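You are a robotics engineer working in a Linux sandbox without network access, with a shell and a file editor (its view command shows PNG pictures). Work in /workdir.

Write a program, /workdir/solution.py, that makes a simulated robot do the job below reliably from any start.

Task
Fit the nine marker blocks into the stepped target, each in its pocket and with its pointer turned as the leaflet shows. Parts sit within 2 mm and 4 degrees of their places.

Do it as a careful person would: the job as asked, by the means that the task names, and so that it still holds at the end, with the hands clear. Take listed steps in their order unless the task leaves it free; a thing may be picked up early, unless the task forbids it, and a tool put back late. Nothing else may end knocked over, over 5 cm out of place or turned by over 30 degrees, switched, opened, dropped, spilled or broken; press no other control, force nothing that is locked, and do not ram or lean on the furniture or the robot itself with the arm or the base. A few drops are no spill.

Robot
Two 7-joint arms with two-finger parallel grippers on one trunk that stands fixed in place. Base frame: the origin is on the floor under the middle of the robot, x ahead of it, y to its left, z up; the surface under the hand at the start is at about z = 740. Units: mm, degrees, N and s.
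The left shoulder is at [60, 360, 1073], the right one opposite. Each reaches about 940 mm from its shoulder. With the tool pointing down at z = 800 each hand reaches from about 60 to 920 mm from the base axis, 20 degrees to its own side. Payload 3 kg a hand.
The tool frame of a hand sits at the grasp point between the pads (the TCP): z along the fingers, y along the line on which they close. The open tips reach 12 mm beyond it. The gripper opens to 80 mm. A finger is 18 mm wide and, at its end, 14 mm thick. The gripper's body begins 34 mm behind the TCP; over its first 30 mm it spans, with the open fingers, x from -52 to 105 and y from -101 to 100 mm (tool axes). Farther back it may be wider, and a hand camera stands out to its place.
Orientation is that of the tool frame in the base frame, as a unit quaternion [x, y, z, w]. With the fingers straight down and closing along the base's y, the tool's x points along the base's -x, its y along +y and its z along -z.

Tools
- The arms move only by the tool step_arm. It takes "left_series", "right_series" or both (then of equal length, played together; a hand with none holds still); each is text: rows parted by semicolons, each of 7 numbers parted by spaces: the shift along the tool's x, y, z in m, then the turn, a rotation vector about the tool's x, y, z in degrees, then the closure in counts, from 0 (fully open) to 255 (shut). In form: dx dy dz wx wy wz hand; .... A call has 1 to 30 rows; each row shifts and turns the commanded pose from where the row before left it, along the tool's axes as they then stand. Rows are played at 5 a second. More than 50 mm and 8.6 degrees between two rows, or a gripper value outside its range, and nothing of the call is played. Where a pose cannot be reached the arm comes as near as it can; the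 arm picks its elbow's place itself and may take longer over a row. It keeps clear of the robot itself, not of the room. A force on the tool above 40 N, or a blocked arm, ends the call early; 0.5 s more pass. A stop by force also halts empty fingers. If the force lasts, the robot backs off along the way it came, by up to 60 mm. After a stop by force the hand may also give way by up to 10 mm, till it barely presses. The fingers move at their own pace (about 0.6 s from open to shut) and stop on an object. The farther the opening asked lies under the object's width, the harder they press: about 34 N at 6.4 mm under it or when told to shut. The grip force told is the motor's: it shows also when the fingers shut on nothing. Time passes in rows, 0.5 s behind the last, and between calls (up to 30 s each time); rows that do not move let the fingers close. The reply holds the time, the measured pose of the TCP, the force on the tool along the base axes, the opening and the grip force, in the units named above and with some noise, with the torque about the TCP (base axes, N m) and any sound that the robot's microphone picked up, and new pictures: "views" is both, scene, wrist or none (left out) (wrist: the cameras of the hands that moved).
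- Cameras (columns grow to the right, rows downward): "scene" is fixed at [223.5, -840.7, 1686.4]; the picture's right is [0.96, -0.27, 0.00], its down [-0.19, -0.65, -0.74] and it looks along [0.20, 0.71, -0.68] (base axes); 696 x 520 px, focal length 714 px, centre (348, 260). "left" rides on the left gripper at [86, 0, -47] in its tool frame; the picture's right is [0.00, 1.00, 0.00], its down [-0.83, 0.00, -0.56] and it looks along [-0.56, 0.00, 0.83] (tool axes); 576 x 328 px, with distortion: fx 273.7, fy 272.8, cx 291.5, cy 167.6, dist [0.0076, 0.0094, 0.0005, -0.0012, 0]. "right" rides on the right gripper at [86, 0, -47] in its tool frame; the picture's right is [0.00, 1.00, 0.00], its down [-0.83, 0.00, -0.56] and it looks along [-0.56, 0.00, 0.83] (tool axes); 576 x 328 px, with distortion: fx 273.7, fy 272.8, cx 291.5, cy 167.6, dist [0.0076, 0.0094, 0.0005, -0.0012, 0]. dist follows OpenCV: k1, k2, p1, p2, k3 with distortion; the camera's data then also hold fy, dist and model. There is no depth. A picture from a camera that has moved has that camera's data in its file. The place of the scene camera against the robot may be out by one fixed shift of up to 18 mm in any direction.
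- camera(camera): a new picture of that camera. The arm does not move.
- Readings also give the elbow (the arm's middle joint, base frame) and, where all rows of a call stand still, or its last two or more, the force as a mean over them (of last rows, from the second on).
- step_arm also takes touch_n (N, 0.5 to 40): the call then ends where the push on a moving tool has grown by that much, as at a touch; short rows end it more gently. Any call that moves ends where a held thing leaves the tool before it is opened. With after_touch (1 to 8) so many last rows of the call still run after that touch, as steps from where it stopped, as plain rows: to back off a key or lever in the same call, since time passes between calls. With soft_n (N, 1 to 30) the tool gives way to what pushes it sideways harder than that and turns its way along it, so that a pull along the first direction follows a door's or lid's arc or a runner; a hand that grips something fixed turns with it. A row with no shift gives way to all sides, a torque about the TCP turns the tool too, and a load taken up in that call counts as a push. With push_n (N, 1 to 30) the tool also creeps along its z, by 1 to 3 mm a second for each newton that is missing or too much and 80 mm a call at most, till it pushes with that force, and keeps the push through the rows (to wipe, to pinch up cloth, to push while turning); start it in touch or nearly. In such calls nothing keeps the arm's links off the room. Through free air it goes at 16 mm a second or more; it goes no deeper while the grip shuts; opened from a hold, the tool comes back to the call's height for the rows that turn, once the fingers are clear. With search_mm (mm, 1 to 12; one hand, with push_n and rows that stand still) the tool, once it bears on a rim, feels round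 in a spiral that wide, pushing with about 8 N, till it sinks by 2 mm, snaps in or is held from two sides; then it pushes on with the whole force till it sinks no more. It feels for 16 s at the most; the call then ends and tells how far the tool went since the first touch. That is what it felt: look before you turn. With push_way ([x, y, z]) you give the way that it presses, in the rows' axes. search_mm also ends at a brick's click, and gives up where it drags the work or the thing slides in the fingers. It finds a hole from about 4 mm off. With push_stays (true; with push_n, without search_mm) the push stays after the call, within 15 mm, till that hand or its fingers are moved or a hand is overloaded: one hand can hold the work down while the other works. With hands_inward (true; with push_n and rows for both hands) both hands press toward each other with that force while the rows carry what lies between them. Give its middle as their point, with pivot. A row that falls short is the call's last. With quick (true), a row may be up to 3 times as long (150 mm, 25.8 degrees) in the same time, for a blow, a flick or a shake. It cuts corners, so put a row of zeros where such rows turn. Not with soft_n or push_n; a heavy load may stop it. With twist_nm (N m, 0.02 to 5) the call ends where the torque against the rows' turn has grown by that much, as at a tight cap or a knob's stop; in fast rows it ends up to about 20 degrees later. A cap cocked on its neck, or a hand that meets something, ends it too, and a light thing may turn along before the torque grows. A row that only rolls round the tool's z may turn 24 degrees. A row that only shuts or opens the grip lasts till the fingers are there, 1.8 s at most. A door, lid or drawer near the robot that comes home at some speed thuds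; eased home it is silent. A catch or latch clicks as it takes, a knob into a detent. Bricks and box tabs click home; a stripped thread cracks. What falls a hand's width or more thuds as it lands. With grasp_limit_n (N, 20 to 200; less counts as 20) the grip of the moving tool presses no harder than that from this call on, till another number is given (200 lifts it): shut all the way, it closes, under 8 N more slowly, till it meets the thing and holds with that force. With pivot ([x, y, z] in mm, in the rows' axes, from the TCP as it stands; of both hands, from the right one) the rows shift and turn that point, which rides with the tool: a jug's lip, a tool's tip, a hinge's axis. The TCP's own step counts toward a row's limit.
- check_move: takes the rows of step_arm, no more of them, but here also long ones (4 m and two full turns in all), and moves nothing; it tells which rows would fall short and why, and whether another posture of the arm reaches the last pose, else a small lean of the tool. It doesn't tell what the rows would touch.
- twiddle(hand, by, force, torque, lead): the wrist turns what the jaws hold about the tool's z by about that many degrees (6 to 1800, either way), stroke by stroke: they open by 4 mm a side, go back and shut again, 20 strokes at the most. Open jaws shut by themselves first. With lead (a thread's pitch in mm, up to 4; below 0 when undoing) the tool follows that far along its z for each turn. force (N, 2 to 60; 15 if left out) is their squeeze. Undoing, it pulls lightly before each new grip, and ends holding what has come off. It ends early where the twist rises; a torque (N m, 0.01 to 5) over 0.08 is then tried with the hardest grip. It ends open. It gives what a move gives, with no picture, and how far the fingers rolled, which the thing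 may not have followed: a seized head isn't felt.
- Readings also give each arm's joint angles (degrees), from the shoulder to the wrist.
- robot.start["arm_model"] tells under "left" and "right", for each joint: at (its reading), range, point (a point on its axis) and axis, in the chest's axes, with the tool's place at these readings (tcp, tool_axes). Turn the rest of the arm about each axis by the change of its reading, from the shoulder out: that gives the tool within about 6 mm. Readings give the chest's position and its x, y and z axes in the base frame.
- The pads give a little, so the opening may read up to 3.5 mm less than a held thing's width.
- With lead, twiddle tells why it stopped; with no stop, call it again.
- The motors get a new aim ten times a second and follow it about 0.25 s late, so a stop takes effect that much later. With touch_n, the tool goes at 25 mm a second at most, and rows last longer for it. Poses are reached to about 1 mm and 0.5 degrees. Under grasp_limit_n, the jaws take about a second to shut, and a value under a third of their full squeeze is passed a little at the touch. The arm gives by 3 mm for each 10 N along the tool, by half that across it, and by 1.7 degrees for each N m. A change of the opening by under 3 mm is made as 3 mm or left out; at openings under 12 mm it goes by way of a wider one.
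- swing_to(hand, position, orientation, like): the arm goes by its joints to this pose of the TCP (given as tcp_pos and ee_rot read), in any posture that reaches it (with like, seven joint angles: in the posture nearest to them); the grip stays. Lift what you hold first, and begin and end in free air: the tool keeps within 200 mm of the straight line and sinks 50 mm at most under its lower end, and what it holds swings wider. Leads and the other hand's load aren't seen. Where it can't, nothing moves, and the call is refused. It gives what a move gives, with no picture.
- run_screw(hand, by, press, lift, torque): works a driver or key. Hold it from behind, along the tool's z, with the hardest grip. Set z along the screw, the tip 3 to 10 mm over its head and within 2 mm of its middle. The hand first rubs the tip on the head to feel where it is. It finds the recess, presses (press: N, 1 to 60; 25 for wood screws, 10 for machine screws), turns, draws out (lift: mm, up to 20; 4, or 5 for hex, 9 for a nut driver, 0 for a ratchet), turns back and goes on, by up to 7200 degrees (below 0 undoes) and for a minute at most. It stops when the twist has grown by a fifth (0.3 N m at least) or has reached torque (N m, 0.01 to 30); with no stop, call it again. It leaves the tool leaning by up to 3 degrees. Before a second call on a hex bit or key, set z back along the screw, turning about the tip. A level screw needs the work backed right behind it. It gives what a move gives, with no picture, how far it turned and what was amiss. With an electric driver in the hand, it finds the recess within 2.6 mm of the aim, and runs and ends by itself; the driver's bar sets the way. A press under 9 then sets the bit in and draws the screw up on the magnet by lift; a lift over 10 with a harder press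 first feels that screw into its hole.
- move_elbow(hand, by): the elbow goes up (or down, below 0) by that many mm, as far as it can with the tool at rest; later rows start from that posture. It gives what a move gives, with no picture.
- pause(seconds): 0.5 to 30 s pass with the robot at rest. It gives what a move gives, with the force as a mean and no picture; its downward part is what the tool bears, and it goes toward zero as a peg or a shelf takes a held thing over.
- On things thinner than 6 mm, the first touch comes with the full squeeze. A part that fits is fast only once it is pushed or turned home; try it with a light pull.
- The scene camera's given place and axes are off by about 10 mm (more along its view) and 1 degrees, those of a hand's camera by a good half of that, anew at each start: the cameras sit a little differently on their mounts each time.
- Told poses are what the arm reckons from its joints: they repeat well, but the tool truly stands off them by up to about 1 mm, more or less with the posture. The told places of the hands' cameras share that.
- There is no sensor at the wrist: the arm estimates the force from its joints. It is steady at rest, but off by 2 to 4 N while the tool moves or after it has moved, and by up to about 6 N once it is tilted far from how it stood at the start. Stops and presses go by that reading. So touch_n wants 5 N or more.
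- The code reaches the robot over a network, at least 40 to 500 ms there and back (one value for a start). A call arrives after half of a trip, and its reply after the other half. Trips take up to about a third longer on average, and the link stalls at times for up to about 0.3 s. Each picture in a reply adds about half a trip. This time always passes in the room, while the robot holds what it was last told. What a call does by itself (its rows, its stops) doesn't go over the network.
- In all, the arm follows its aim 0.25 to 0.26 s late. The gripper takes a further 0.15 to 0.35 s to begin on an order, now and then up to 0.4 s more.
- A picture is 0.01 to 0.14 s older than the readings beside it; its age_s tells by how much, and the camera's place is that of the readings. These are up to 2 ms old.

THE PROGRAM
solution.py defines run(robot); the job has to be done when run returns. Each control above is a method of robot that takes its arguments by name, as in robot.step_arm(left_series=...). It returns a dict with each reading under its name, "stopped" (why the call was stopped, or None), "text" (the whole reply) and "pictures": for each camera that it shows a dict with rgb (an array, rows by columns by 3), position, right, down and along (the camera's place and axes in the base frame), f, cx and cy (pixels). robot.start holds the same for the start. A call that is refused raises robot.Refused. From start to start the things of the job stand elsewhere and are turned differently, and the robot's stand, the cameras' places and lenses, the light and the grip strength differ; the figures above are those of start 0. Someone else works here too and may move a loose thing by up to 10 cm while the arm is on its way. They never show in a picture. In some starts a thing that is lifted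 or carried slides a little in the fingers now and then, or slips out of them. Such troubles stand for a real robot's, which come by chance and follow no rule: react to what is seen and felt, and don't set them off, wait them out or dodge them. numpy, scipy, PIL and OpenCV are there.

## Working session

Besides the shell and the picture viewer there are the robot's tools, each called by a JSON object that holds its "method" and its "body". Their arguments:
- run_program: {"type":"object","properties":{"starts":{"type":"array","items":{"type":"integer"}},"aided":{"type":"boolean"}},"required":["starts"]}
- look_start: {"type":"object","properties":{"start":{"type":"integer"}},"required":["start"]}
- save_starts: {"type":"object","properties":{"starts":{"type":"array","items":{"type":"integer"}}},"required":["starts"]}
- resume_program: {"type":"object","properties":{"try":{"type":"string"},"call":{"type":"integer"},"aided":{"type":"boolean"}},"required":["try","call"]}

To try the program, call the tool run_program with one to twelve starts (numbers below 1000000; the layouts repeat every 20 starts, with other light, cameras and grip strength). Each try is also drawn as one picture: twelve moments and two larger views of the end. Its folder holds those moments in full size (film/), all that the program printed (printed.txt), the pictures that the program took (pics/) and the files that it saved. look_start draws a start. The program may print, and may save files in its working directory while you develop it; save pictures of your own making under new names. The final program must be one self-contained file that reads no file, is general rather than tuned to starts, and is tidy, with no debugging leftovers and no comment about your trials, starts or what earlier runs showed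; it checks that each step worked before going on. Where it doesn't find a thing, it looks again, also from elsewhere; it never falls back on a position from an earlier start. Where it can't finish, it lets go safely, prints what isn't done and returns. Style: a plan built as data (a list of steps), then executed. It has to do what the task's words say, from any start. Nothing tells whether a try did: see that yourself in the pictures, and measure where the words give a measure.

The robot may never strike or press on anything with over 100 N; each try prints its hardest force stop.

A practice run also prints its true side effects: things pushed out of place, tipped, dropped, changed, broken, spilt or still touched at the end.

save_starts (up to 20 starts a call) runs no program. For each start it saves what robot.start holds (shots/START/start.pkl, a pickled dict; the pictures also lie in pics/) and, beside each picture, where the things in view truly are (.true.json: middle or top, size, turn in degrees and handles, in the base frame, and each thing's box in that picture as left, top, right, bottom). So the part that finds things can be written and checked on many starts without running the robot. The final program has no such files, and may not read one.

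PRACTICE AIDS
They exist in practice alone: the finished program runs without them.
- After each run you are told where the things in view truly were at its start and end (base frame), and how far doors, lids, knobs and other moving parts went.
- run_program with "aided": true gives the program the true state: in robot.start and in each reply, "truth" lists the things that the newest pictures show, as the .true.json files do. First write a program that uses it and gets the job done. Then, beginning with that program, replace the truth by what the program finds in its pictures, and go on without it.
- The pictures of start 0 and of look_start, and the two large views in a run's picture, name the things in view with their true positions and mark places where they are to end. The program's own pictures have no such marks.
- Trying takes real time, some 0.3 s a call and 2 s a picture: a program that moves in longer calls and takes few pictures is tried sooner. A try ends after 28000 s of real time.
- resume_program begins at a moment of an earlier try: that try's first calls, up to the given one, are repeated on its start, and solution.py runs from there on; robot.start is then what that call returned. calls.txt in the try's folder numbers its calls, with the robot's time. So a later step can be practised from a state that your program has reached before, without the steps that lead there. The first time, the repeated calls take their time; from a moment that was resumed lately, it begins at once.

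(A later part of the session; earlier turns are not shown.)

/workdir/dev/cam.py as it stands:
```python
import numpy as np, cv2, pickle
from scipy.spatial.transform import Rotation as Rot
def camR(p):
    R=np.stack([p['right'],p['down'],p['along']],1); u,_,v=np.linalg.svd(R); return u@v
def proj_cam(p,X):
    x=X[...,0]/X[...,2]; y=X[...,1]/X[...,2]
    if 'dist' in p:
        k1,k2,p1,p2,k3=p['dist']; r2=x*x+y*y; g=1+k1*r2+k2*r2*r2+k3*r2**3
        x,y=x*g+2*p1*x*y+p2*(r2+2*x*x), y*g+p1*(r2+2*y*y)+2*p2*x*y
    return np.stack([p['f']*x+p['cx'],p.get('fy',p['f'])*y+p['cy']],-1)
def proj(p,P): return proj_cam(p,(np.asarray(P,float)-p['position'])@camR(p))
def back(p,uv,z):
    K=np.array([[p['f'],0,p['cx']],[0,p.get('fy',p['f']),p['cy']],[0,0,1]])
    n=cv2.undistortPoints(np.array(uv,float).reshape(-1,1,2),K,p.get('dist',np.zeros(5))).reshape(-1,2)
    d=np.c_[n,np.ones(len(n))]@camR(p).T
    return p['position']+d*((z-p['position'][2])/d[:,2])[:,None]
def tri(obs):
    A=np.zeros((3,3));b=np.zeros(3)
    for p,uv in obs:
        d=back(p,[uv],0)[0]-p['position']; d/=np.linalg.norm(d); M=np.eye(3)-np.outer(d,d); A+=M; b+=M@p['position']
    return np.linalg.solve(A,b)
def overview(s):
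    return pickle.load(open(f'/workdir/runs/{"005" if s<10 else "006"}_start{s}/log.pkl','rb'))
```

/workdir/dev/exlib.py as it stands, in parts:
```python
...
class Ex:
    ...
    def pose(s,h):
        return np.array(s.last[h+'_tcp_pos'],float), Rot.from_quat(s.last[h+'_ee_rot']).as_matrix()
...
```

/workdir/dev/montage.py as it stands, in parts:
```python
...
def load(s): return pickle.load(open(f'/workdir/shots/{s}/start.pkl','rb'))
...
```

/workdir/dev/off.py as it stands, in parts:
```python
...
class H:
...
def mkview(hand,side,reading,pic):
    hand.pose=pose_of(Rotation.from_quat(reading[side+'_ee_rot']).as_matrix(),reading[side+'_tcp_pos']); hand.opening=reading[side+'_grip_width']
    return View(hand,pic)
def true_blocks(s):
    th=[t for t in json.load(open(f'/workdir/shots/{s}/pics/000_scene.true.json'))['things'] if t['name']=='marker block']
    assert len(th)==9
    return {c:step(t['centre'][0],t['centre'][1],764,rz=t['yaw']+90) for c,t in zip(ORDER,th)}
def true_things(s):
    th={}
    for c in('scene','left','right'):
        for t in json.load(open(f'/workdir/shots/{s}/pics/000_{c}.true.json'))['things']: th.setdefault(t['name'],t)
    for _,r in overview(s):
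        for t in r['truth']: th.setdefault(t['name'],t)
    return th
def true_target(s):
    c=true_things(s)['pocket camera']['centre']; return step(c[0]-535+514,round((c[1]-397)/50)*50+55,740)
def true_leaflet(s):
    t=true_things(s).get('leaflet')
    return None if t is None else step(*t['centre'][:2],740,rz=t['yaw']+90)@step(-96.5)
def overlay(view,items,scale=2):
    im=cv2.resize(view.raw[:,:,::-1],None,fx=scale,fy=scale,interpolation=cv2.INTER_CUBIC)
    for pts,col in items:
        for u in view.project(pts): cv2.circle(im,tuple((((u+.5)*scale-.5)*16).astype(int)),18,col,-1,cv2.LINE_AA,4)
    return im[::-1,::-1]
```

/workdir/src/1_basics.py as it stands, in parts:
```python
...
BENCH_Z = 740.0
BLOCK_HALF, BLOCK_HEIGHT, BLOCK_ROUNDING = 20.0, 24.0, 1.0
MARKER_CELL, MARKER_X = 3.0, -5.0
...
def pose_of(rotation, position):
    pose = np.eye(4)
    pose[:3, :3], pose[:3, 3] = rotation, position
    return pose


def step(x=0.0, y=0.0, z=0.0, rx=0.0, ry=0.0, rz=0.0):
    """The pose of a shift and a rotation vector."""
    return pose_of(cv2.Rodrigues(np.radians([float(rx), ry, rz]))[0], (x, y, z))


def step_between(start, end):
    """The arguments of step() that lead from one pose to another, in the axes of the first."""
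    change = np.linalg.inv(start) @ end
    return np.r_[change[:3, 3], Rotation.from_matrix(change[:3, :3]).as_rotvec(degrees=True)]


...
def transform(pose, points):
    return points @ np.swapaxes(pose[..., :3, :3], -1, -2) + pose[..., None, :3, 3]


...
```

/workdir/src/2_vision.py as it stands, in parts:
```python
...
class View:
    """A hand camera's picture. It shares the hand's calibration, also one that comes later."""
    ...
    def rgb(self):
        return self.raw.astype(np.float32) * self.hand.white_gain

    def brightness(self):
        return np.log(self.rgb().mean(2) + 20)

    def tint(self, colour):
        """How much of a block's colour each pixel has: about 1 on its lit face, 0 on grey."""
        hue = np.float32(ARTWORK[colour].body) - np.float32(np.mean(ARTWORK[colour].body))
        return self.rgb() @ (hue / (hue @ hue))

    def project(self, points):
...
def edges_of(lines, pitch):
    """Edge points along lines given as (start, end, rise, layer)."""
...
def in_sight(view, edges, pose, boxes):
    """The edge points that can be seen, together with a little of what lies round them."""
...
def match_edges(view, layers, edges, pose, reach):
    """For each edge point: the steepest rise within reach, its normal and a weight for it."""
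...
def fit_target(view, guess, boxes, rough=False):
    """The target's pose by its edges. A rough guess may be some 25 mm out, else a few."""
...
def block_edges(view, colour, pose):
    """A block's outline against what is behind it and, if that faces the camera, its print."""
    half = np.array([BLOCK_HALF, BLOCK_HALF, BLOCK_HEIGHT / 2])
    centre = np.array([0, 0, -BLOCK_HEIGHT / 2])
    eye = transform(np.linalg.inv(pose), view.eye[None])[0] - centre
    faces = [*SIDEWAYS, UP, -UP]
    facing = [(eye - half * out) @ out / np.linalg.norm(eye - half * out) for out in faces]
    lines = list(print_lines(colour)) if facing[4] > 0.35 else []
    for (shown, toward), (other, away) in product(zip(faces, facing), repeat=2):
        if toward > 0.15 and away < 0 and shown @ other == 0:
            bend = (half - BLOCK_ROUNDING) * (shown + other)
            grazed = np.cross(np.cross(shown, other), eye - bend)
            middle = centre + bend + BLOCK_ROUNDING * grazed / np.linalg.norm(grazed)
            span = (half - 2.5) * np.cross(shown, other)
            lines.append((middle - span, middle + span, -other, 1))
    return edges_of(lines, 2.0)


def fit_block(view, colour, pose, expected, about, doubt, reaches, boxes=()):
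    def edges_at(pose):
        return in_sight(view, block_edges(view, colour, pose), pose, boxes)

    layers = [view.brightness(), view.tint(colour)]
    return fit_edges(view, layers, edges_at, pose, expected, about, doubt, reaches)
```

```bash
cd /workdir; cat > dev/t7.py <<'EOF'
exec(open('/workdir/dev/off.py').read())
L=pickle.load(open('/workdir/runs/004_start0/log.pkl','rb'))
TT=true_target(0); TB=true_blocks(0)
hs={'left':H(),'right':H()}
V={(t,h):mkview(hs[h],h,r,c['pictures'][h]) for t,h,r,c in L}
hs['left'].mount=hs['left'].mount@step(-0.53,-5.88,-6.54,-0.21,0.09,-0.26)
hs['right'].mount=hs['right'].mount@step(1.91,-6.99,-0.72,0.12,0.15,0.08)
BLOCK_ROUNDING=0.8
for pw in (1,1.5,2.2):
  print('pw',pw)
  View.brightness=lambda s:(s.rgb().mean(2)/150)**pw/pw
  for (t,h),v in V.items():
    c=t if t in TB else 'pink' if t.startswith('pre') or t in('grip','g100') else None
    if c is None: continue
    g=TB[c]
    f=fit_block(v,c,g,g,g,(5,5,3,4,4,5),(6,4,3,2,2))
    e=in_sight(v,block_edges(v,c,f.pose),f.pose,[]); lay=[cv2.GaussianBlur(l,(0,0),.6) for l in (v.brightness(),v.tint(c))]
    found,n,w=match_edges(v,lay,e,f.pose,2); m=((found-v.project(transform(f.pose,e.at)))*n).sum(1)
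    print('  %-7s'%t,(f.pose[:3,3]-TB[c][:3,3]),step_between(TB[c],f.pose)[3:],'%.2f'%f.support,f.points,'outline in %.2f'%np.median(m[e.layer==1]),'print %.2f'%np.median(m[e.layer==0]) if (e.layer==0).any() else '','rms %.2f'%np.sqrt(np.mean(np.minimum(m**2,1))))
  for h in hs:
    for t in 'abcdehi':
      f=fit_target(V[t,h],TT,[]); print('     ',h,t,step_between(TT,f.pose),'%.2f'%f.support)
EOF
python dev/t7.py 2>&1 | grep -v Warn
```

```text
pw 1
  purple  [-0.62  0.39 -0.01] [ 0.81 -0.4  -0.24] 1.00 120 outline in 0.00 print -0.21 rms 0.20
  orange  [-0.15 -0.15 -0.52] [ 0.21 -0.12  0.15] 1.00 94 outline in -0.01 print -0.19 rms 0.18
  brown   [ 0.47  1.19 -0.99] [-2.96 -3.22 -0.43] 0.98 124 outline in 0.02 print -0.20 rms 0.28
  blue    [ 0.36 -0.   -0.39] [-0.04 -0.24 -0.72] 1.00 94 outline in -0.00 print -0.15 rms 0.19
  red     [-0.32  0.36 -0.53] [ 0.04 -0.55  0.29] 1.00 96 outline in -0.02 print -0.19 rms 0.19
  yellow  [-0.7   0.16  0.69] [-0.08  0.26  0.01] 1.00 116 outline in -0.05 print -0.20 rms 0.19
  teal    [-0.45  0.29 -0.39] [-0.19 -0.32 -0.59] 1.00 96 outline in 0.00 print -0.17 rms 0.17
  green   [ 0.16 -0.54 -0.19] [-0.19  0.06  0.66] 0.98 120 outline in -0.00 print -0.29 rms 0.29
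  pink    [-0.11 -0.08  0.85] [ 0.52 -0.54 -0.19] 1.00 118 outline in -0.07 print -0.30 rms 0.27
  pre     [-0.67 -0.31  1.03] [ 0.55 -0.31  0.03] 0.98 156 outline in -0.01 print -0.32 rms 0.33
  pre2    [-0.13  0.04  0.62] [-0.06 -0.15 -0.22] 0.94 156 outline in 0.01 print -0.25 rms 0.40
  pre3    [-1.14 -0.2   1.57] [-1.22  0.38 -0.66] 0.83 46 outline in -0.03  rms 0.46
  grip    [-1.57  0.36  1.77] [-2.95 -0.55  0.5 ] 0.80 55 outline in 0.01 print -0.10 rms 0.50
  g100    [-0.06  0.53  1.16] [-1.99 -0.72  0.59] 0.77 61 outline in 0.04 print -0.21 rms 0.57
      left a [-0.61  0.08 -0.65  0.03  0.23 -0.17] 0.93
      left b [-0.18  0.13 -0.57  0.03 -0.04 -0.17] 0.94
      left c [-0.31  0.35 -0.15  0.02  0.28 -0.26] 0.85
      left d [-0.27  0.28 -0.73  0.12  0.14 -0.12] 0.91
      left e [ 0.06  0.27 -0.94  0.06 -0.01 -0.09] 0.85
      left h [-0.25  0.32 -0.51 -0.01  0.18 -0.17] 0.90
      left i [-0.01  0.07 -0.58 -0.    0.08 -0.09] 1.00
      right a [ 0.09 -0.   -0.07 -0.06  0.18 -0.13] 0.92
      right b [ 0.38  0.28  0.11  0.04 -0.07 -0.09] 0.91
      right c [ 0.34  0.15  0.38 -0.08  0.29 -0.15] 0.87
      right d [ 0.57  0.29  0.04  0.07 -0.06 -0.03] 0.91
      right e [ 0.19  0.25 -0.02 -0.01  0.06 -0.11] 0.88
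      right h [ 0.36  0.26  0.17 -0.03  0.17 -0.09] 0.92
      right i [ 0.25  0.57  0.17 -0.01  0.11 -0.13] 1.00
pw 1.5
  purple  [-0.65  0.39  0.06] [ 0.78 -0.27 -0.24] 1.00 120 outline in 0.02 print -0.08 rms 0.16
  orange  [-0.26 -0.15 -0.24] [ 0.1  -0.1   0.15] 1.00 94 outline in 0.03 print -0.04 rms 0.10
  brown   [ 0.38  1.16 -0.82] [-2.85 -3.17 -0.4 ] 0.99 124 outline in 0.06 print -0.05 rms 0.25
  blue    [ 0.24 -0.01 -0.07] [-0.19 -0.29 -0.72] 1.00 94 outline in 0.03 print -0.05 rms 0.13
  red     [-0.41  0.37 -0.23] [ 0.17 -0.28  0.28] 1.00 96 outline in 0.00 print -0.05 rms 0.11
  yellow  [-0.72  0.16  0.75] [-0.15  0.25  0.  ] 1.00 116 outline in -0.04 print -0.08 rms 0.12
  teal    [-0.54  0.28 -0.08] [-0.35 -0.04 -0.58] 1.00 96 outline in 0.02 print -0.03 rms 0.11
  green   [ 0.05 -0.54 -0.06] [-0.04  0.2   0.64] 1.00 120 outline in 0.03 print -0.10 rms 0.21
  pink    [-0.15 -0.07  0.91] [ 0.5  -0.48 -0.19] 1.00 118 outline in -0.06 print -0.10 rms 0.17
  pre     [-0.73 -0.29  1.04] [ 0.37 -0.19 -0.01] 0.99 156 outline in -0.01 print -0.12 rms 0.26
  pre2    [-0.2   0.04  0.64] [-0.16 -0.19 -0.24] 0.94 156 outline in 0.01 print -0.11 rms 0.34
  pre3    [-1.19 -0.22  1.5 ] [-2.9   0.37 -0.69] 0.80 55 outline in -0.00  rms 0.55
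  grip    [-1.54  0.38  1.73] [-3.17 -0.59  0.56] 0.82 55 outline in -0.00 print -0.16 rms 0.48
  g100    [0.07 0.4  1.02] [-2.11 -0.05 -0.11] 0.74 61 outline in 0.04 print -0.13 rms 0.58
      left a [-0.62  0.08 -0.72  0.03  0.22 -0.17] 0.94
      left b [-0.18  0.13 -0.63  0.04 -0.03 -0.17] 0.95
      left c [-0.23  0.35 -0.22  0.05  0.28 -0.23] 0.92
      left d [-0.26  0.34 -0.84  0.1   0.15 -0.12] 0.92
      left e [ 0.03  0.3  -1.06  0.06 -0.04 -0.1 ] 0.86
      left h [-0.4   0.3  -0.41 -0.04  0.36 -0.18] 0.90
      left i [ 0.    0.06 -0.65 -0.    0.12 -0.09] 1.00
      right a [ 0.1  -0.   -0.19 -0.05  0.13 -0.13] 0.93
      right b [ 0.39  0.27  0.06  0.04 -0.08 -0.1 ] 0.92
      right c [ 0.41  0.15  0.3  -0.07  0.29 -0.16] 0.89
      right d [ 0.59  0.35 -0.07  0.06 -0.06 -0.04] 0.92
      right e [ 0.17  0.29 -0.16 -0.04  0.02 -0.12] 0.88
      right h [ 0.16  0.26  0.29 -0.02  0.42 -0.09] 0.93
      right i [ 0.27  0.56  0.09  0.    0.15 -0.13] 1.00
pw 2.2
  purple  [-0.66  0.4   0.1 ] [ 0.75 -0.19 -0.25] 1.00 120 outline in 0.03 print 0.07 rms 0.19
  orange  [-0.36 -0.15  0.03] [-0.   -0.11  0.15] 1.00 94 outline in 0.05 print 0.11 rms 0.12
  brown   [ 0.3   1.14 -0.69] [-2.73 -3.13 -0.39] 1.00 124 outline in 0.08 print 0.10 rms 0.26
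  blue    [ 0.13 -0.01  0.22] [-0.3  -0.35 -0.73] 1.00 94 outline in 0.05 print 0.10 rms 0.15
  red     [-0.51  0.38  0.05] [ 0.28 -0.02  0.27] 1.00 96 outline in 0.03 print 0.09 rms 0.12
  yellow  [-0.75  0.17  0.85] [-0.2   0.28  0.  ] 1.00 116 outline in -0.02 print 0.06 rms 0.10
  teal    [-0.63  0.26  0.21] [-0.48  0.25 -0.57] 1.00 96 outline in 0.04 print 0.11 rms 0.12
  green   [-0.04 -0.54  0.06] [0.08 0.33 0.64] 1.00 120 outline in 0.07 print 0.10 rms 0.20
  pink    [-0.18 -0.07  1.  ] [ 0.51 -0.38 -0.19] 1.00 118 outline in -0.03 print 0.07 rms 0.16
  pre     [-0.8  -0.28  1.09] [ 0.27 -0.13 -0.03] 0.99 156 outline in -0.00 print 0.07 rms 0.24
  pre2    [-0.25  0.05  0.65] [-0.24 -0.13 -0.26] 0.96 156 outline in 0.01 print 0.07 rms 0.34
  pre3    [-1.22 -0.16  1.52] [-3.09  0.14 -0.43] 0.80 55 outline in -0.01 print -0.01 rms 0.52
  grip    [-1.58  0.38  1.75] [-3.5  -0.57  0.54] 0.85 55 outline in 0.00 print -0.15 rms 0.45
  g100    [-0.19  0.39  1.23] [-2.8   0.3  -0.45] 0.79 61 outline in 0.05 print -0.12 rms 0.56
      left a [-0.62  0.07 -0.84  0.04  0.2  -0.18] 0.97
      left b [-0.16  0.12 -0.71  0.03 -0.02 -0.17] 0.96
      left c [-0.17  0.34 -0.29  0.07  0.32 -0.21] 0.93
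      left d [-0.24  0.41 -0.98  0.09  0.16 -0.13] 0.93
      left e [ 0.02  0.35 -1.2   0.07 -0.07 -0.1 ] 0.87
      left h [-0.56  0.28 -0.29 -0.07  0.55 -0.18] 0.91
      left i [ 0.02  0.04 -0.74  0.01  0.16 -0.09] 0.99
      right a [ 0.08  0.   -0.3  -0.    0.12 -0.11] 0.91
      right b [ 0.43  0.24 -0.02  0.01 -0.09 -0.11] 0.94
      right c [ 0.45  0.14  0.23 -0.06  0.35 -0.16] 0.92
      right d [ 0.63  0.43 -0.22  0.05 -0.05 -0.05] 0.93
      right e [ 0.15  0.34 -0.32 -0.06 -0.03 -0.13] 0.88
      right h [-0.03  0.27  0.38 -0.01  0.68 -0.09] 0.94
      right i [ 0.3   0.54 -0.01  0.02  0.2  -0.12] 0.98
```

```bash
cd /workdir; cat > dev/t8.py <<'EOF'
exec(open('/workdir/dev/off.py').read())
L=pickle.load(open('/workdir/runs/004_start0/log.pkl','rb'))
TT=true_target(0); TB=true_blocks(0)
hs={'left':H(),'right':H()}
V={(t,h):mkview(hs[h],h,r,c['pictures'][h]) for t,h,r,c in L}
hs['right'].mount=hs['right'].mount@step(1.91,-6.99,-0.72,0.12,0.15,0.08)
BLOCK_ROUNDING=0.0
P=TB['pink']@step(-0.15,0,0.3,0,0,-0.2)
ims=[]
for t in ('pre2','pre3'):
    v=V[t,'right']; e=block_edges(v,'pink',P); im=overlay(v,[(transform(P,e.at[e.layer==1]),(0,255,0))],6)
    c=(np.array([576,328])-v.project(transform(P,np.array([[0,10,-8.]])))[0])*6
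    y0=int(max(0,c[1]-330)); ims.append(im[y0:y0+680,int(c[0]-520):int(c[0]+520)])
cv2.imwrite('/workdir/view/t8.png',np.vstack(ims))
EOF
python dev/t8.py
```

```text
(no output)
```

View /workdir/view/t8.png

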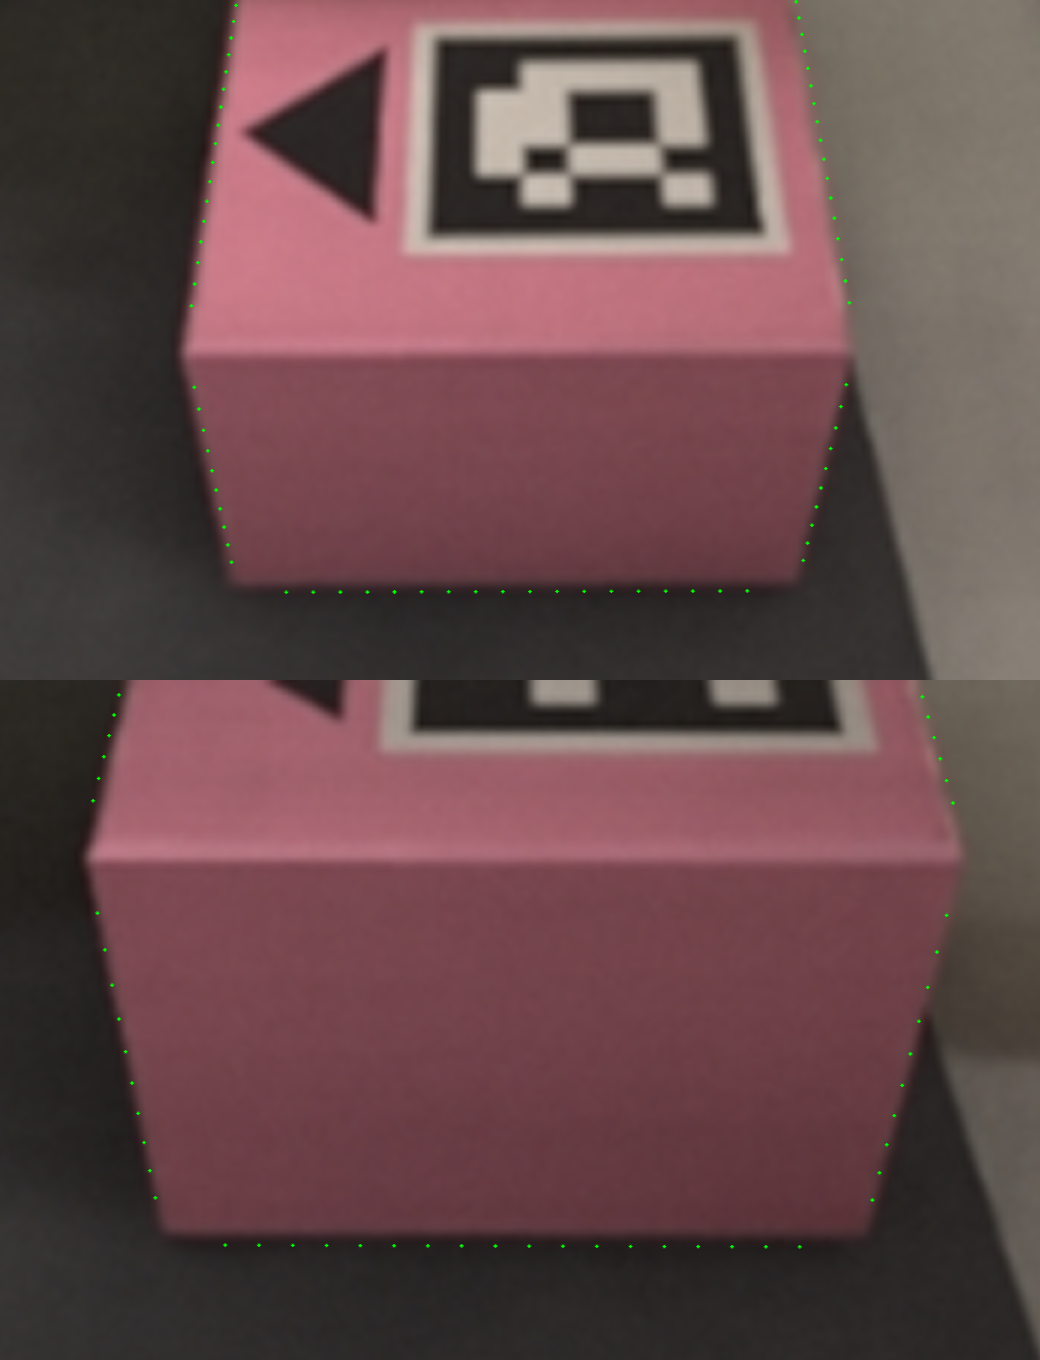

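```bash
cd /workdir; python - <<'EOF'
p='src/2_vision.py'; s=open(p).read()
old=s[s.index("            bend = (half - BLOCK_ROUNDING)"):s.index("    return edges_of(lines, 2.0)")]
new='''            middle, along = centre + half * (shown + other), np.cross(shown, other)
            if along[2] == 0:
                middle -= BLOCK_CHAMFER * (shown if toward > -away else other)
            lines.append((middle - (half - 2) * along, middle + (half - 2) * along, -other, 1))
'''
s=s.replace(old,new)
s=s.replace('''    def brightness(self):
        return np.log(self.rgb().mean(2) + 20)
''','''    def brightness(self):
        return np.sqrt(self.rgb().mean(2) / 40)

    def light(self):
        """The brightness as the lens blurs it, so that strong edges keep their places."""
        return (self.rgb().mean(2) / 200) ** 1.8
''')
s=s.replace("layers = [view.brightness(), view.tint(colour)]","layers = [view.light(), view.tint(colour)]")
open(p,'w').write(s)
p='src/1_basics.py'; s=open(p).read(); s=s.replace("BLOCK_ROUNDING = 20.0, 24.0, 1.0","BLOCK_CHAMFER = 20.0, 24.0, 1.0"); open(p,'w').write(s)
EOF
cat > dev/t7.py <<'EOF'
exec(open('/workdir/dev/off.py').read())
L=pickle.load(open('/workdir/runs/004_start0/log.pkl','rb'))
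TT=true_target(0); TB=true_blocks(0)
hs={'left':H(),'right':H()}
V={(t,h):mkview(hs[h],h,r,c['pictures'][h]) for t,h,r,c in L}
hs['left'].mount=hs['left'].mount@step(-0.53,-5.88,-6.54,-0.21,0.09,-0.26)
hs['right'].mount=hs['right'].mount@step(1.91,-6.99,-0.72,0.12,0.15,0.08)
for BLOCK_CHAMFER in (0.6,0.9,1.2):
  print('c',BLOCK_CHAMFER)
  for (t,h),v in V.items():
    c=t if t in TB else 'pink' if t.startswith('pre') or t in('grip','g100') else None
    if c is None: continue
    g=TB[c]
    f=fit_block(v,c,g,g,g,(5,5,3,4,4,5),(6,4,3,2,2))
    e=in_sight(v,block_edges(v,c,f.pose),f.pose,[]); lay=[cv2.GaussianBlur(l,(0,0),.6) for l in (v.light(),v.tint(c))]
    found,n,w=match_edges(v,lay,e,f.pose,2); m=((found-v.project(transform(f.pose,e.at)))*n).sum(1)
    print('  %-7s'%t,(f.pose[:3,3]-TB[c][:3,3]),step_between(TB[c],f.pose)[3:],'%.2f'%f.support,f.points,'outline in %.2f'%np.median(m[e.layer==1]),'print %.2f'%np.median(m[e.layer==0]) if (e.layer==0).any() else '','rms %.2f'%np.sqrt(np.mean(np.minimum(m**2,1))))
EOF
python dev/t7.py 2>&1 | grep -v Warn
```

```text
c 0.6
  purple  [-0.63  0.39 -0.03] [ 0.7  -0.18 -0.22] 1.00 120 outline in 0.04 print -0.01 rms 0.17
  orange  [-0.28 -0.15 -0.2 ] [ 0.04 -0.1   0.13] 1.00 94 outline in 0.05 print 0.03 rms 0.09
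  brown   [ 0.38  1.17 -0.84] [-2.71 -2.78 -0.24] 1.00 124 outline in 0.05 print 0.02 rms 0.17
  blue    [ 0.21 -0.01 -0.02] [-0.21 -0.33 -0.73] 1.00 94 outline in 0.06 print 0.02 rms 0.13
  red     [-0.45  0.37 -0.15] [ 0.28 -0.14  0.27] 1.00 96 outline in 0.01 print 0.01 rms 0.10
  yellow  [-0.73  0.16  0.75] [-0.27  0.3  -0.02] 1.00 116 outline in -0.03 print -0.02 rms 0.10
  teal    [-0.56  0.27 -0.02] [-0.51  0.09 -0.57] 1.00 96 outline in 0.04 print 0.04 rms 0.10
  green   [ 0.04 -0.53 -0.04] [0.07 0.06 0.47] 1.00 120 outline in 0.03 print 0.01 rms 0.15
  pink    [-0.12 -0.08  0.83] [ 0.44 -0.41 -0.19] 1.00 118 outline in -0.03 print -0.01 rms 0.15
  pre     [-0.66 -0.28  0.95] [ 0.02 -0.16 -0.05] 1.00 156 outline in -0.02 print -0.04 rms 0.15
  pre2    [-0.22  0.04  0.62] [-0.26 -0.12 -0.23] 1.00 156 outline in 0.03 print -0.04 rms 0.21
  pre3    [-0.34 -0.23  0.73] [-1.07  0.16 -0.38] 1.00 55 outline in 0.01 print -0.03 rms 0.28
  grip    [-0.81  0.27  1.04] [-1.74 -0.24  0.22] 1.00 55 outline in 0.01 print -0.02 rms 0.27
  g100    [0.22 0.4  0.82] [-1.53  0.15 -0.24] 1.00 61 outline in 0.05 print -0.08 rms 0.32
c 0.9
  purple  [-0.69  0.39  0.21] [ 0.29 -0.23 -0.22] 1.00 120 outline in 0.01 print -0.02 rms 0.16
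  orange  [-0.39 -0.16  0.16] [0.15 0.13 0.16] 1.00 94 outline in 0.01 print 0.00 rms 0.07
  brown   [ 0.15  1.11 -0.32] [-2.6  -2.64 -0.16] 1.00 124 outline in -0.01 print 0.01 rms 0.15
  blue    [ 0.11 -0.01  0.36] [-0.03 -0.21 -0.7 ] 1.00 94 outline in 0.02 print 0.02 rms 0.10
  red     [-0.5   0.38  0.11] [ 0.02 -0.38  0.25] 1.00 96 outline in -0.02 print -0.01 rms 0.09
  yellow  [-0.76  0.17  0.95] [-0.07 -0.09 -0.01] 1.00 116 outline in -0.03 print -0.05 rms 0.11
  teal    [-0.61  0.27  0.24] [-0.29 -0.21 -0.56] 1.00 96 outline in 0.03 print 0.01 rms 0.08
  green   [-0.21 -0.53  0.47] [0.2  0.08 0.44] 1.00 120 outline in -0.01 print -0.04 rms 0.14
  pink    [-0.19 -0.07  1.08] [ 0.04 -0.44 -0.19] 1.00 118 outline in -0.06 print -0.05 rms 0.17
  pre     [-0.99 -0.25  1.35] [-0.27 -0.14 -0.06] 1.00 156 outline in -0.04 print -0.08 rms 0.16
  pre2    [-0.59  0.08  0.9 ] [-0.49 -0.12 -0.22] 1.00 156 outline in -0.03 print -0.03 rms 0.20
  pre3    [-0.36 -0.22  0.55] [ 0.05  0.08 -0.27] 1.00 55 outline in -0.03 print 0.04 rms 0.14
  grip    [-0.72  0.27  0.78] [-0.51 -0.27  0.31] 1.00 55 outline in -0.02 print -0.00 rms 0.17
  g100    [0.11 0.42 0.72] [-0.58  0.04 -0.13] 1.00 61 outline in -0.00 print -0.02 rms 0.17
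c 1.2
  purple  [-0.75  0.4   0.44] [-0.11 -0.27 -0.22] 1.00 120 outline in -0.01 print -0.02 rms 0.16
  orange  [-0.48 -0.17  0.48] [0.31 0.39 0.19] 1.00 94 outline in -0.05 print -0.04 rms 0.10
  brown   [-0.07  1.05  0.2 ] [-2.49 -2.52 -0.08] 1.00 124 outline in -0.06 print -0.01 rms 0.16
  blue    [ 0.01 -0.01  0.71] [ 0.18 -0.07 -0.68] 1.00 94 outline in -0.03 print -0.02 rms 0.10
  red     [-0.54  0.38  0.35] [-0.26 -0.65  0.23] 1.00 96 outline in -0.02 print -0.04 rms 0.10
  yellow  [-0.79  0.17  1.15] [ 0.15 -0.47  0.  ] 1.00 116 outline in -0.05 print -0.10 rms 0.13
  teal    [-0.66  0.27  0.48] [-0.05 -0.52 -0.55] 1.00 96 outline in -0.01 print -0.01 rms 0.08
  green   [-0.45 -0.53  0.97] [0.35 0.12 0.42] 0.98 120 outline in -0.07 print -0.10 rms 0.20
  pink    [-0.25 -0.07  1.33] [-0.34 -0.44 -0.19] 1.00 118 outline in -0.08 print -0.05 rms 0.20
  pre     [-1.27 -0.22  1.69] [-0.52 -0.13 -0.05] 1.00 156 outline in -0.05 print -0.09 rms 0.24
  pre2    [-0.93  0.11  1.15] [-0.72 -0.13 -0.21] 1.00 156 outline in -0.07 print -0.05 rms 0.28
  pre3    [-0.4  -0.25  0.39] [ 1.07  0.18 -0.45] 1.00 56 outline in -0.01 print 0.07 rms 0.24
  grip    [-0.64  0.26  0.53] [ 0.68 -0.21  0.26] 1.00 55 outline in 0.04 print 0.04 rms 0.19
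  g100    [-0.02  0.42  0.66] [ 0.22  0.02 -0.08] 1.00 63 outline in -0.02 print 0.03 rms 0.21
```

```bash
cd /workdir; sed -i 's/BLOCK_CHAMFER = 20.0, 24.0, 1.0/BLOCK_CHAMFER = 20.0, 24.0, 0.95/' src/1_basics.py
cat > dev/t9.py <<'EOF'
exec(open('/workdir/dev/off.py').read())
from collections import defaultdict
D=defaultdict(list); B=[]; S=[]
for s in range(20):
    TT=true_target(s); st=pickle.load(open(f'/workdir/shots/{s}/start.pkl','rb')); S.append(st['left_tcp_pos']+st['right_tcp_pos'])
    for n,t in true_things(s).items():
        if 'centre' in t: D[n].append(np.r_[np.array(t['centre'])-TT[:3,3],t.get('size',[0,0,0]),t.get('yaw',0)])
    B+=[p[:2,3]-TT[:2,3] for p in true_blocks(s).values()]
    print(s,TT[:2,3],end='; ')
print()
for n,v in D.items():
    if len({len(x) for x in v})==1: print('%-32s'%n,len(v),np.min(v,0).round(),np.max(v,0).round())
B=np.array(B); print(B.min(0),B.max(0)); print(np.min(S,0),np.max(S,0))
im=np.full((700,700,3),255,np.uint8)
for b in B: cv2.circle(im,(int(350-b[1]),int(350-b[0])),4,(0,0,200),-1)
cv2.rectangle(im,(350-97,350-84),(350+97,350+84),(0,0,0))
for s in range(20):
    l=true_leaflet(s)
    if l is None: continue
    p=transform(np.linalg.inv(true_target(s))@l,np.array([[0,210,0],[0,-210,0.]])); cv2.line(im,(int(350-p[0,1]),int(350-p[0,0])),(int(350-p[1,1]),int(350-p[1,0])),(0,150,0))
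cv2.imwrite('/workdir/view/t9.png',im)
EOF
python dev/t9.py; ls runs/004_start0/film runs/006_start13/film
```

```text
0 [514.  55.]; 1 [564. 105.]; 2 [614.   5.]; 3 [514. -45.]; 4 [514. 105.]; 5 [714.   5.]; 6 [514. 105.]; 7 [564.   5.]; 8 [664. -45.]; 9 [564.  55.]; 10 [514.   5.]; 11 [514. -95.]; 12 [614.   5.]; 13 [764.  55.]; 14 [514. -45.]; 15 [564.  55.]; 16 [564.   5.]; 17 [514.   5.]; 18 [514.   5.]; 19 [614. -95.]; 
marker block                     20 [-201. -253.   12.   40.   40.   24. -173.] [214. -33.  12.  40.  40.  24. 168.]
leaflet                          19 [ 202. -102.  133.  420.  193.  265. -109.] [264.  54. 133. 420. 193. 265. -79.]
pocket camera                    20 [ 21. 341.  14.  36.  54.  28. -86.] [ 21. 342.  14.  36.  54.  28. -86.]
marker tin                       19 [-70. 342.  12.  46.  46.  24. -95.] [-70. 342.  12.  46.  46.  24. -95.]
green plug                       20 [ -65. -431.    7.   17.   15.   56.  -90.] [ -65. -379.    7.   17.   15.   56.  -90.]
wiring chart                     4 [ 254. -615.  133.  420.  193.  265.  -90.] [ 254. -615.  133.  420.  193.  265.  -90.]
brown mailer right lid wing      3 [ 28. 504.   1.   0.   0.   0.   0.] [ 28. 504.   1.   0.   0.   0.   0.]
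green lead                       20 [-165. -405.    3.    0.    0.    0.    0.] [-165. -405.    3.    0.    0.    0.    0.]
red plug                         15 [ -67. -484.    7.   15.   15.   52.  -90.] [ -67. -484.    7.   15.   15.   52.  -90.]
red lead                         9 [-165. -510.    3.    0.    0.    0.    0.] [-164. -510.    3.    0.    0.    0.    0.]
brown mailer right inner wall    13 [-126.  432.    1.    0.    0.    0.    0.] [-126.  432.    1.    0.    0.    0.    0.]
brown mailer right wall top      8 [-126.  460.    1.    0.    0.    0.    0.] [-126.  460.    1.    0.    0.    0.    0.]
brown mailer right outer wall    4 [-126.  488.    1.    0.    0.    0.    0.] [-126.  488.    1.    0.    0.    0.    0.]
brown mailer right back ear      3 [-51. 495.   1.   0.   0.   0.   0.] [-51. 495.   1.   0.   0.   0.   0.]
brown mailer right front ear     1 [-202.  495.    1.    0.    0.    0.    0.] [-202.  495.    1.    0.    0.    0.    0.]
[-235. -275.] [215. 270.]
[ 408.1   24.1 1005.6  369.8 -423.1 1007.2] [ 671.7  282.3 1104.3  657.4 -196.5 1104.2]
runs/004_start0/film:
00_0s.png
01_11s.png
02_22s.png
03_41s.png
04_52s.png
05_64s.png
06_75s.png
07_86s.png
08_99s.png
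09_118s.png
10_133s.png
11_141s.png

runs/006_start13/film:
00_0s.png
01_0s.png
02_0s.png
03_0s.png
04_0s.png
05_0s.png
06_5s.png
07_5s.png
08_5s.png
09_5s.png
10_5s.png
11_5s.png
```

View /workdir/view/t9.png

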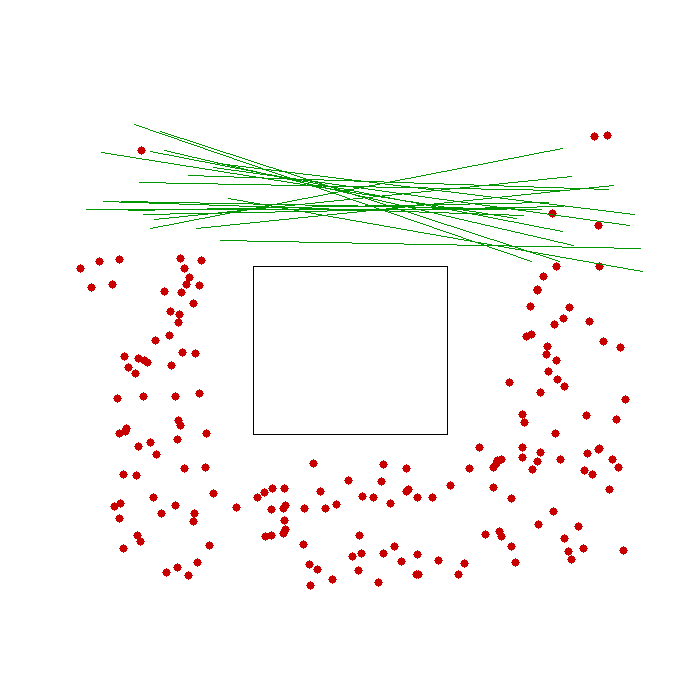

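View /workdir/runs/004_start0/film.png

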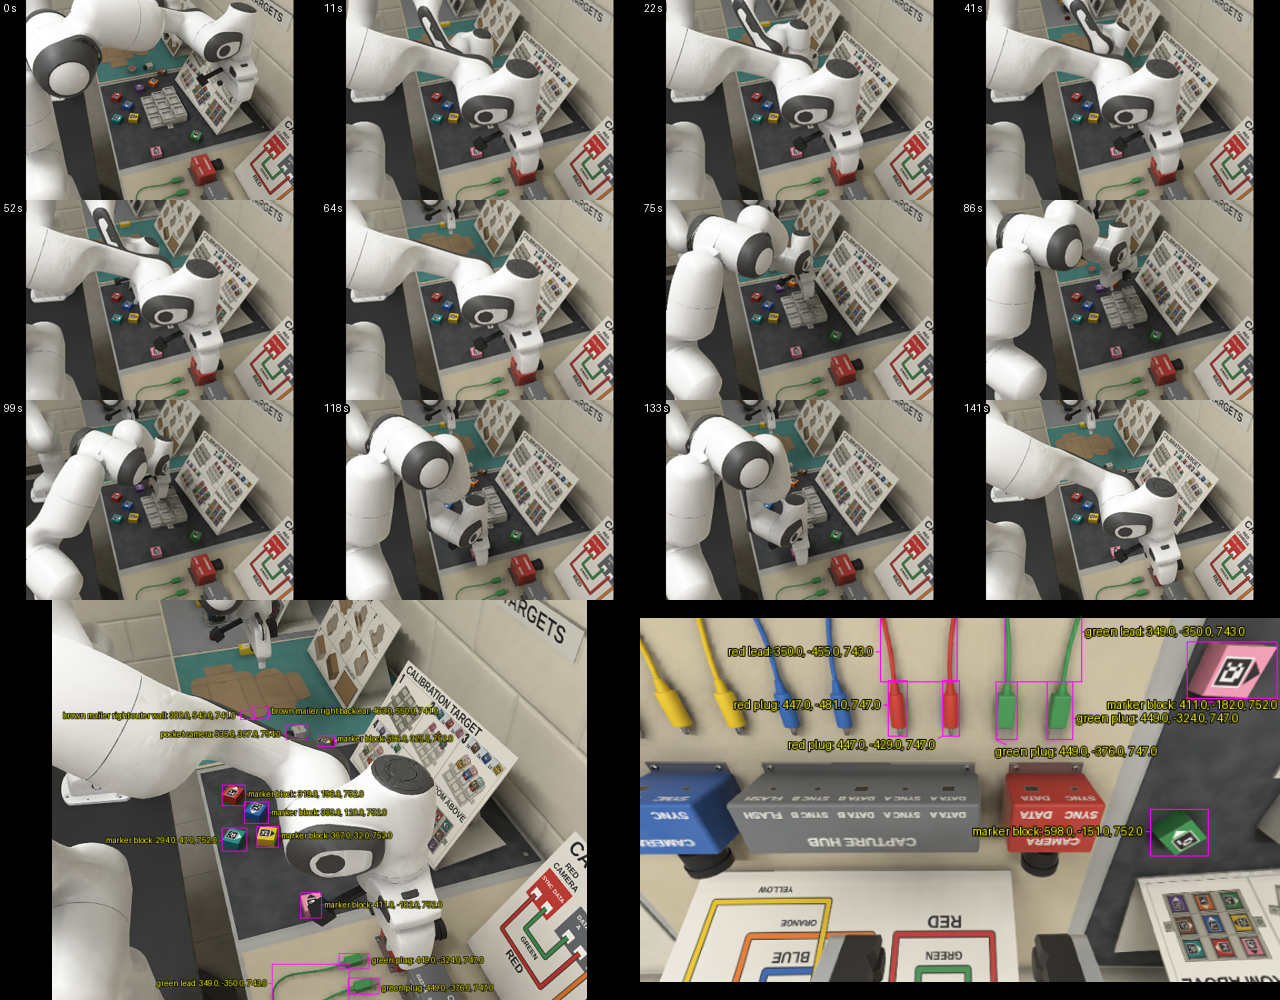

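```bash
cd /workdir; cat > dev/t10.py <<'EOF'
exec(open('/workdir/dev/off.py').read())
for s in range(0,20,3):
    st=pickle.load(open(f'/workdir/shots/{s}/start.pkl','rb'))
    for h in ('left','right'):
        p=st['pictures'][h]; T=pose_of(Rotation.from_quat(st[h+'_ee_rot']).as_matrix(),st[h+'_tcp_pos'])
        print(s,h,step_between(T@step(86,0,-47,ry=-34.2)@step(rz=90),pose_of(camR(p),p['position'])),st['arm_model'][h]['point'][0],st['chest position'],p['f'])
L=pickle.load(open('/workdir/runs/004_start0/log.pkl','rb'))
print(L[0][3].keys()); print([k for k in L[-1][2]])
EOF
python dev/t10.py; grep -h -i -m3 "short" runs/003_start0/printed.txt | cut -c1-600; grep -n check runs/003_start0/solution.py
```

```text
0 left [-1.3   0.61  0.53 -0.01  0.04 -0.1 ] [60.0, 360.0, 0.0] [0.0, 0.0, 1073.1] 273.7
0 right [ 0.7   0.26 -1.27 -0.07  0.01 -0.1 ] [60.0, -360.0, 0.0] [0.0, 0.0, 1073.1] 273.7
3 left [-0.4   1.32  1.26 -0.01 -0.    0.01] [60.0, 360.0, 0.0] [-0.1, -0.1, 1073.0] 273.7
3 right [ 0.1  -0.25 -1.41 -0.02  0.    0.  ] [60.0, -360.0, 0.0] [-0.1, -0.1, 1073.0] 273.7
6 left [-1.7  -0.83 -0.2  -0.12  0.05  0.08] [60.0, 360.0, 0.0] [-0.0, -0.1, 1073.1] 273.7
6 right [ 0.93  1.31 -0.52 -0.08  0.06 -0.01] [60.0, -360.0, 0.0] [-0.0, -0.1, 1073.1] 273.7
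9 left [-1.5   0.24  0.53  0.01  0.02 -0.03] [60.0, 360.0, 0.0] [0.0, 0.1, 1072.9] 273.7
9 right [ 0.7   0.45 -0.66  0.    0.02 -0.08] [60.0, -360.0, 0.0] [0.0, 0.1, 1072.9] 273.7
12 left [ 0.17  1.19  0.57 -0.01 -0.01  0.02] [60.0, 360.0, 0.0] [0.1, 0.2, 1072.8] 273.7
12 right [ 0.1  -0.13 -0.69 -0.03  0.01  0.02] [60.0, -360.0, 0.0] [0.1, 0.2, 1072.8] 273.7
15 left [ 0.87 -0.83 -0.56  0.01  0.   -0.05] [60.0, 360.0, 0.0] [-0.2, 0.0, 1073.1] 273.7
15 right [-0.8   1.12  5.11  0.06  0.07 -0.14] [60.0, -360.0, 0.0] [-0.2, 0.0, 1073.1] 273.7
18 left [-0.59 -0.91 -0.62  0.01 -0.01 -0.03] [60.0, 360.0, 0.0] [0.0, 0.1, 1073.1] 273.7
18 right [ 0.7   1.42 -0.13 -0.02 -0.04 -0.06] [60.0, -360.0, 0.0] [0.0, 0.1, 1073.1] 273.7
dict_keys(['stopped', 'text', 'taken', 'truth', 'pictures'])
['stopped', 'text', 'time_s', 'left_tcp_pos', 'left_ee_rot', 'left_force', 'left_mean force', 'left_torque', 'left_grip_width', 'left_gripper_force', 'left_joint angles', 'left_elbow', 'right_tcp_pos', 'right_ee_rot', 'right_force', 'right_mean force', 'right_torque', 'right_grip_width', 'right_gripper_force', 'right_joint angles', 'right_elbow', 'chest position', 'chest axes', 'truth', 'pictures']
```

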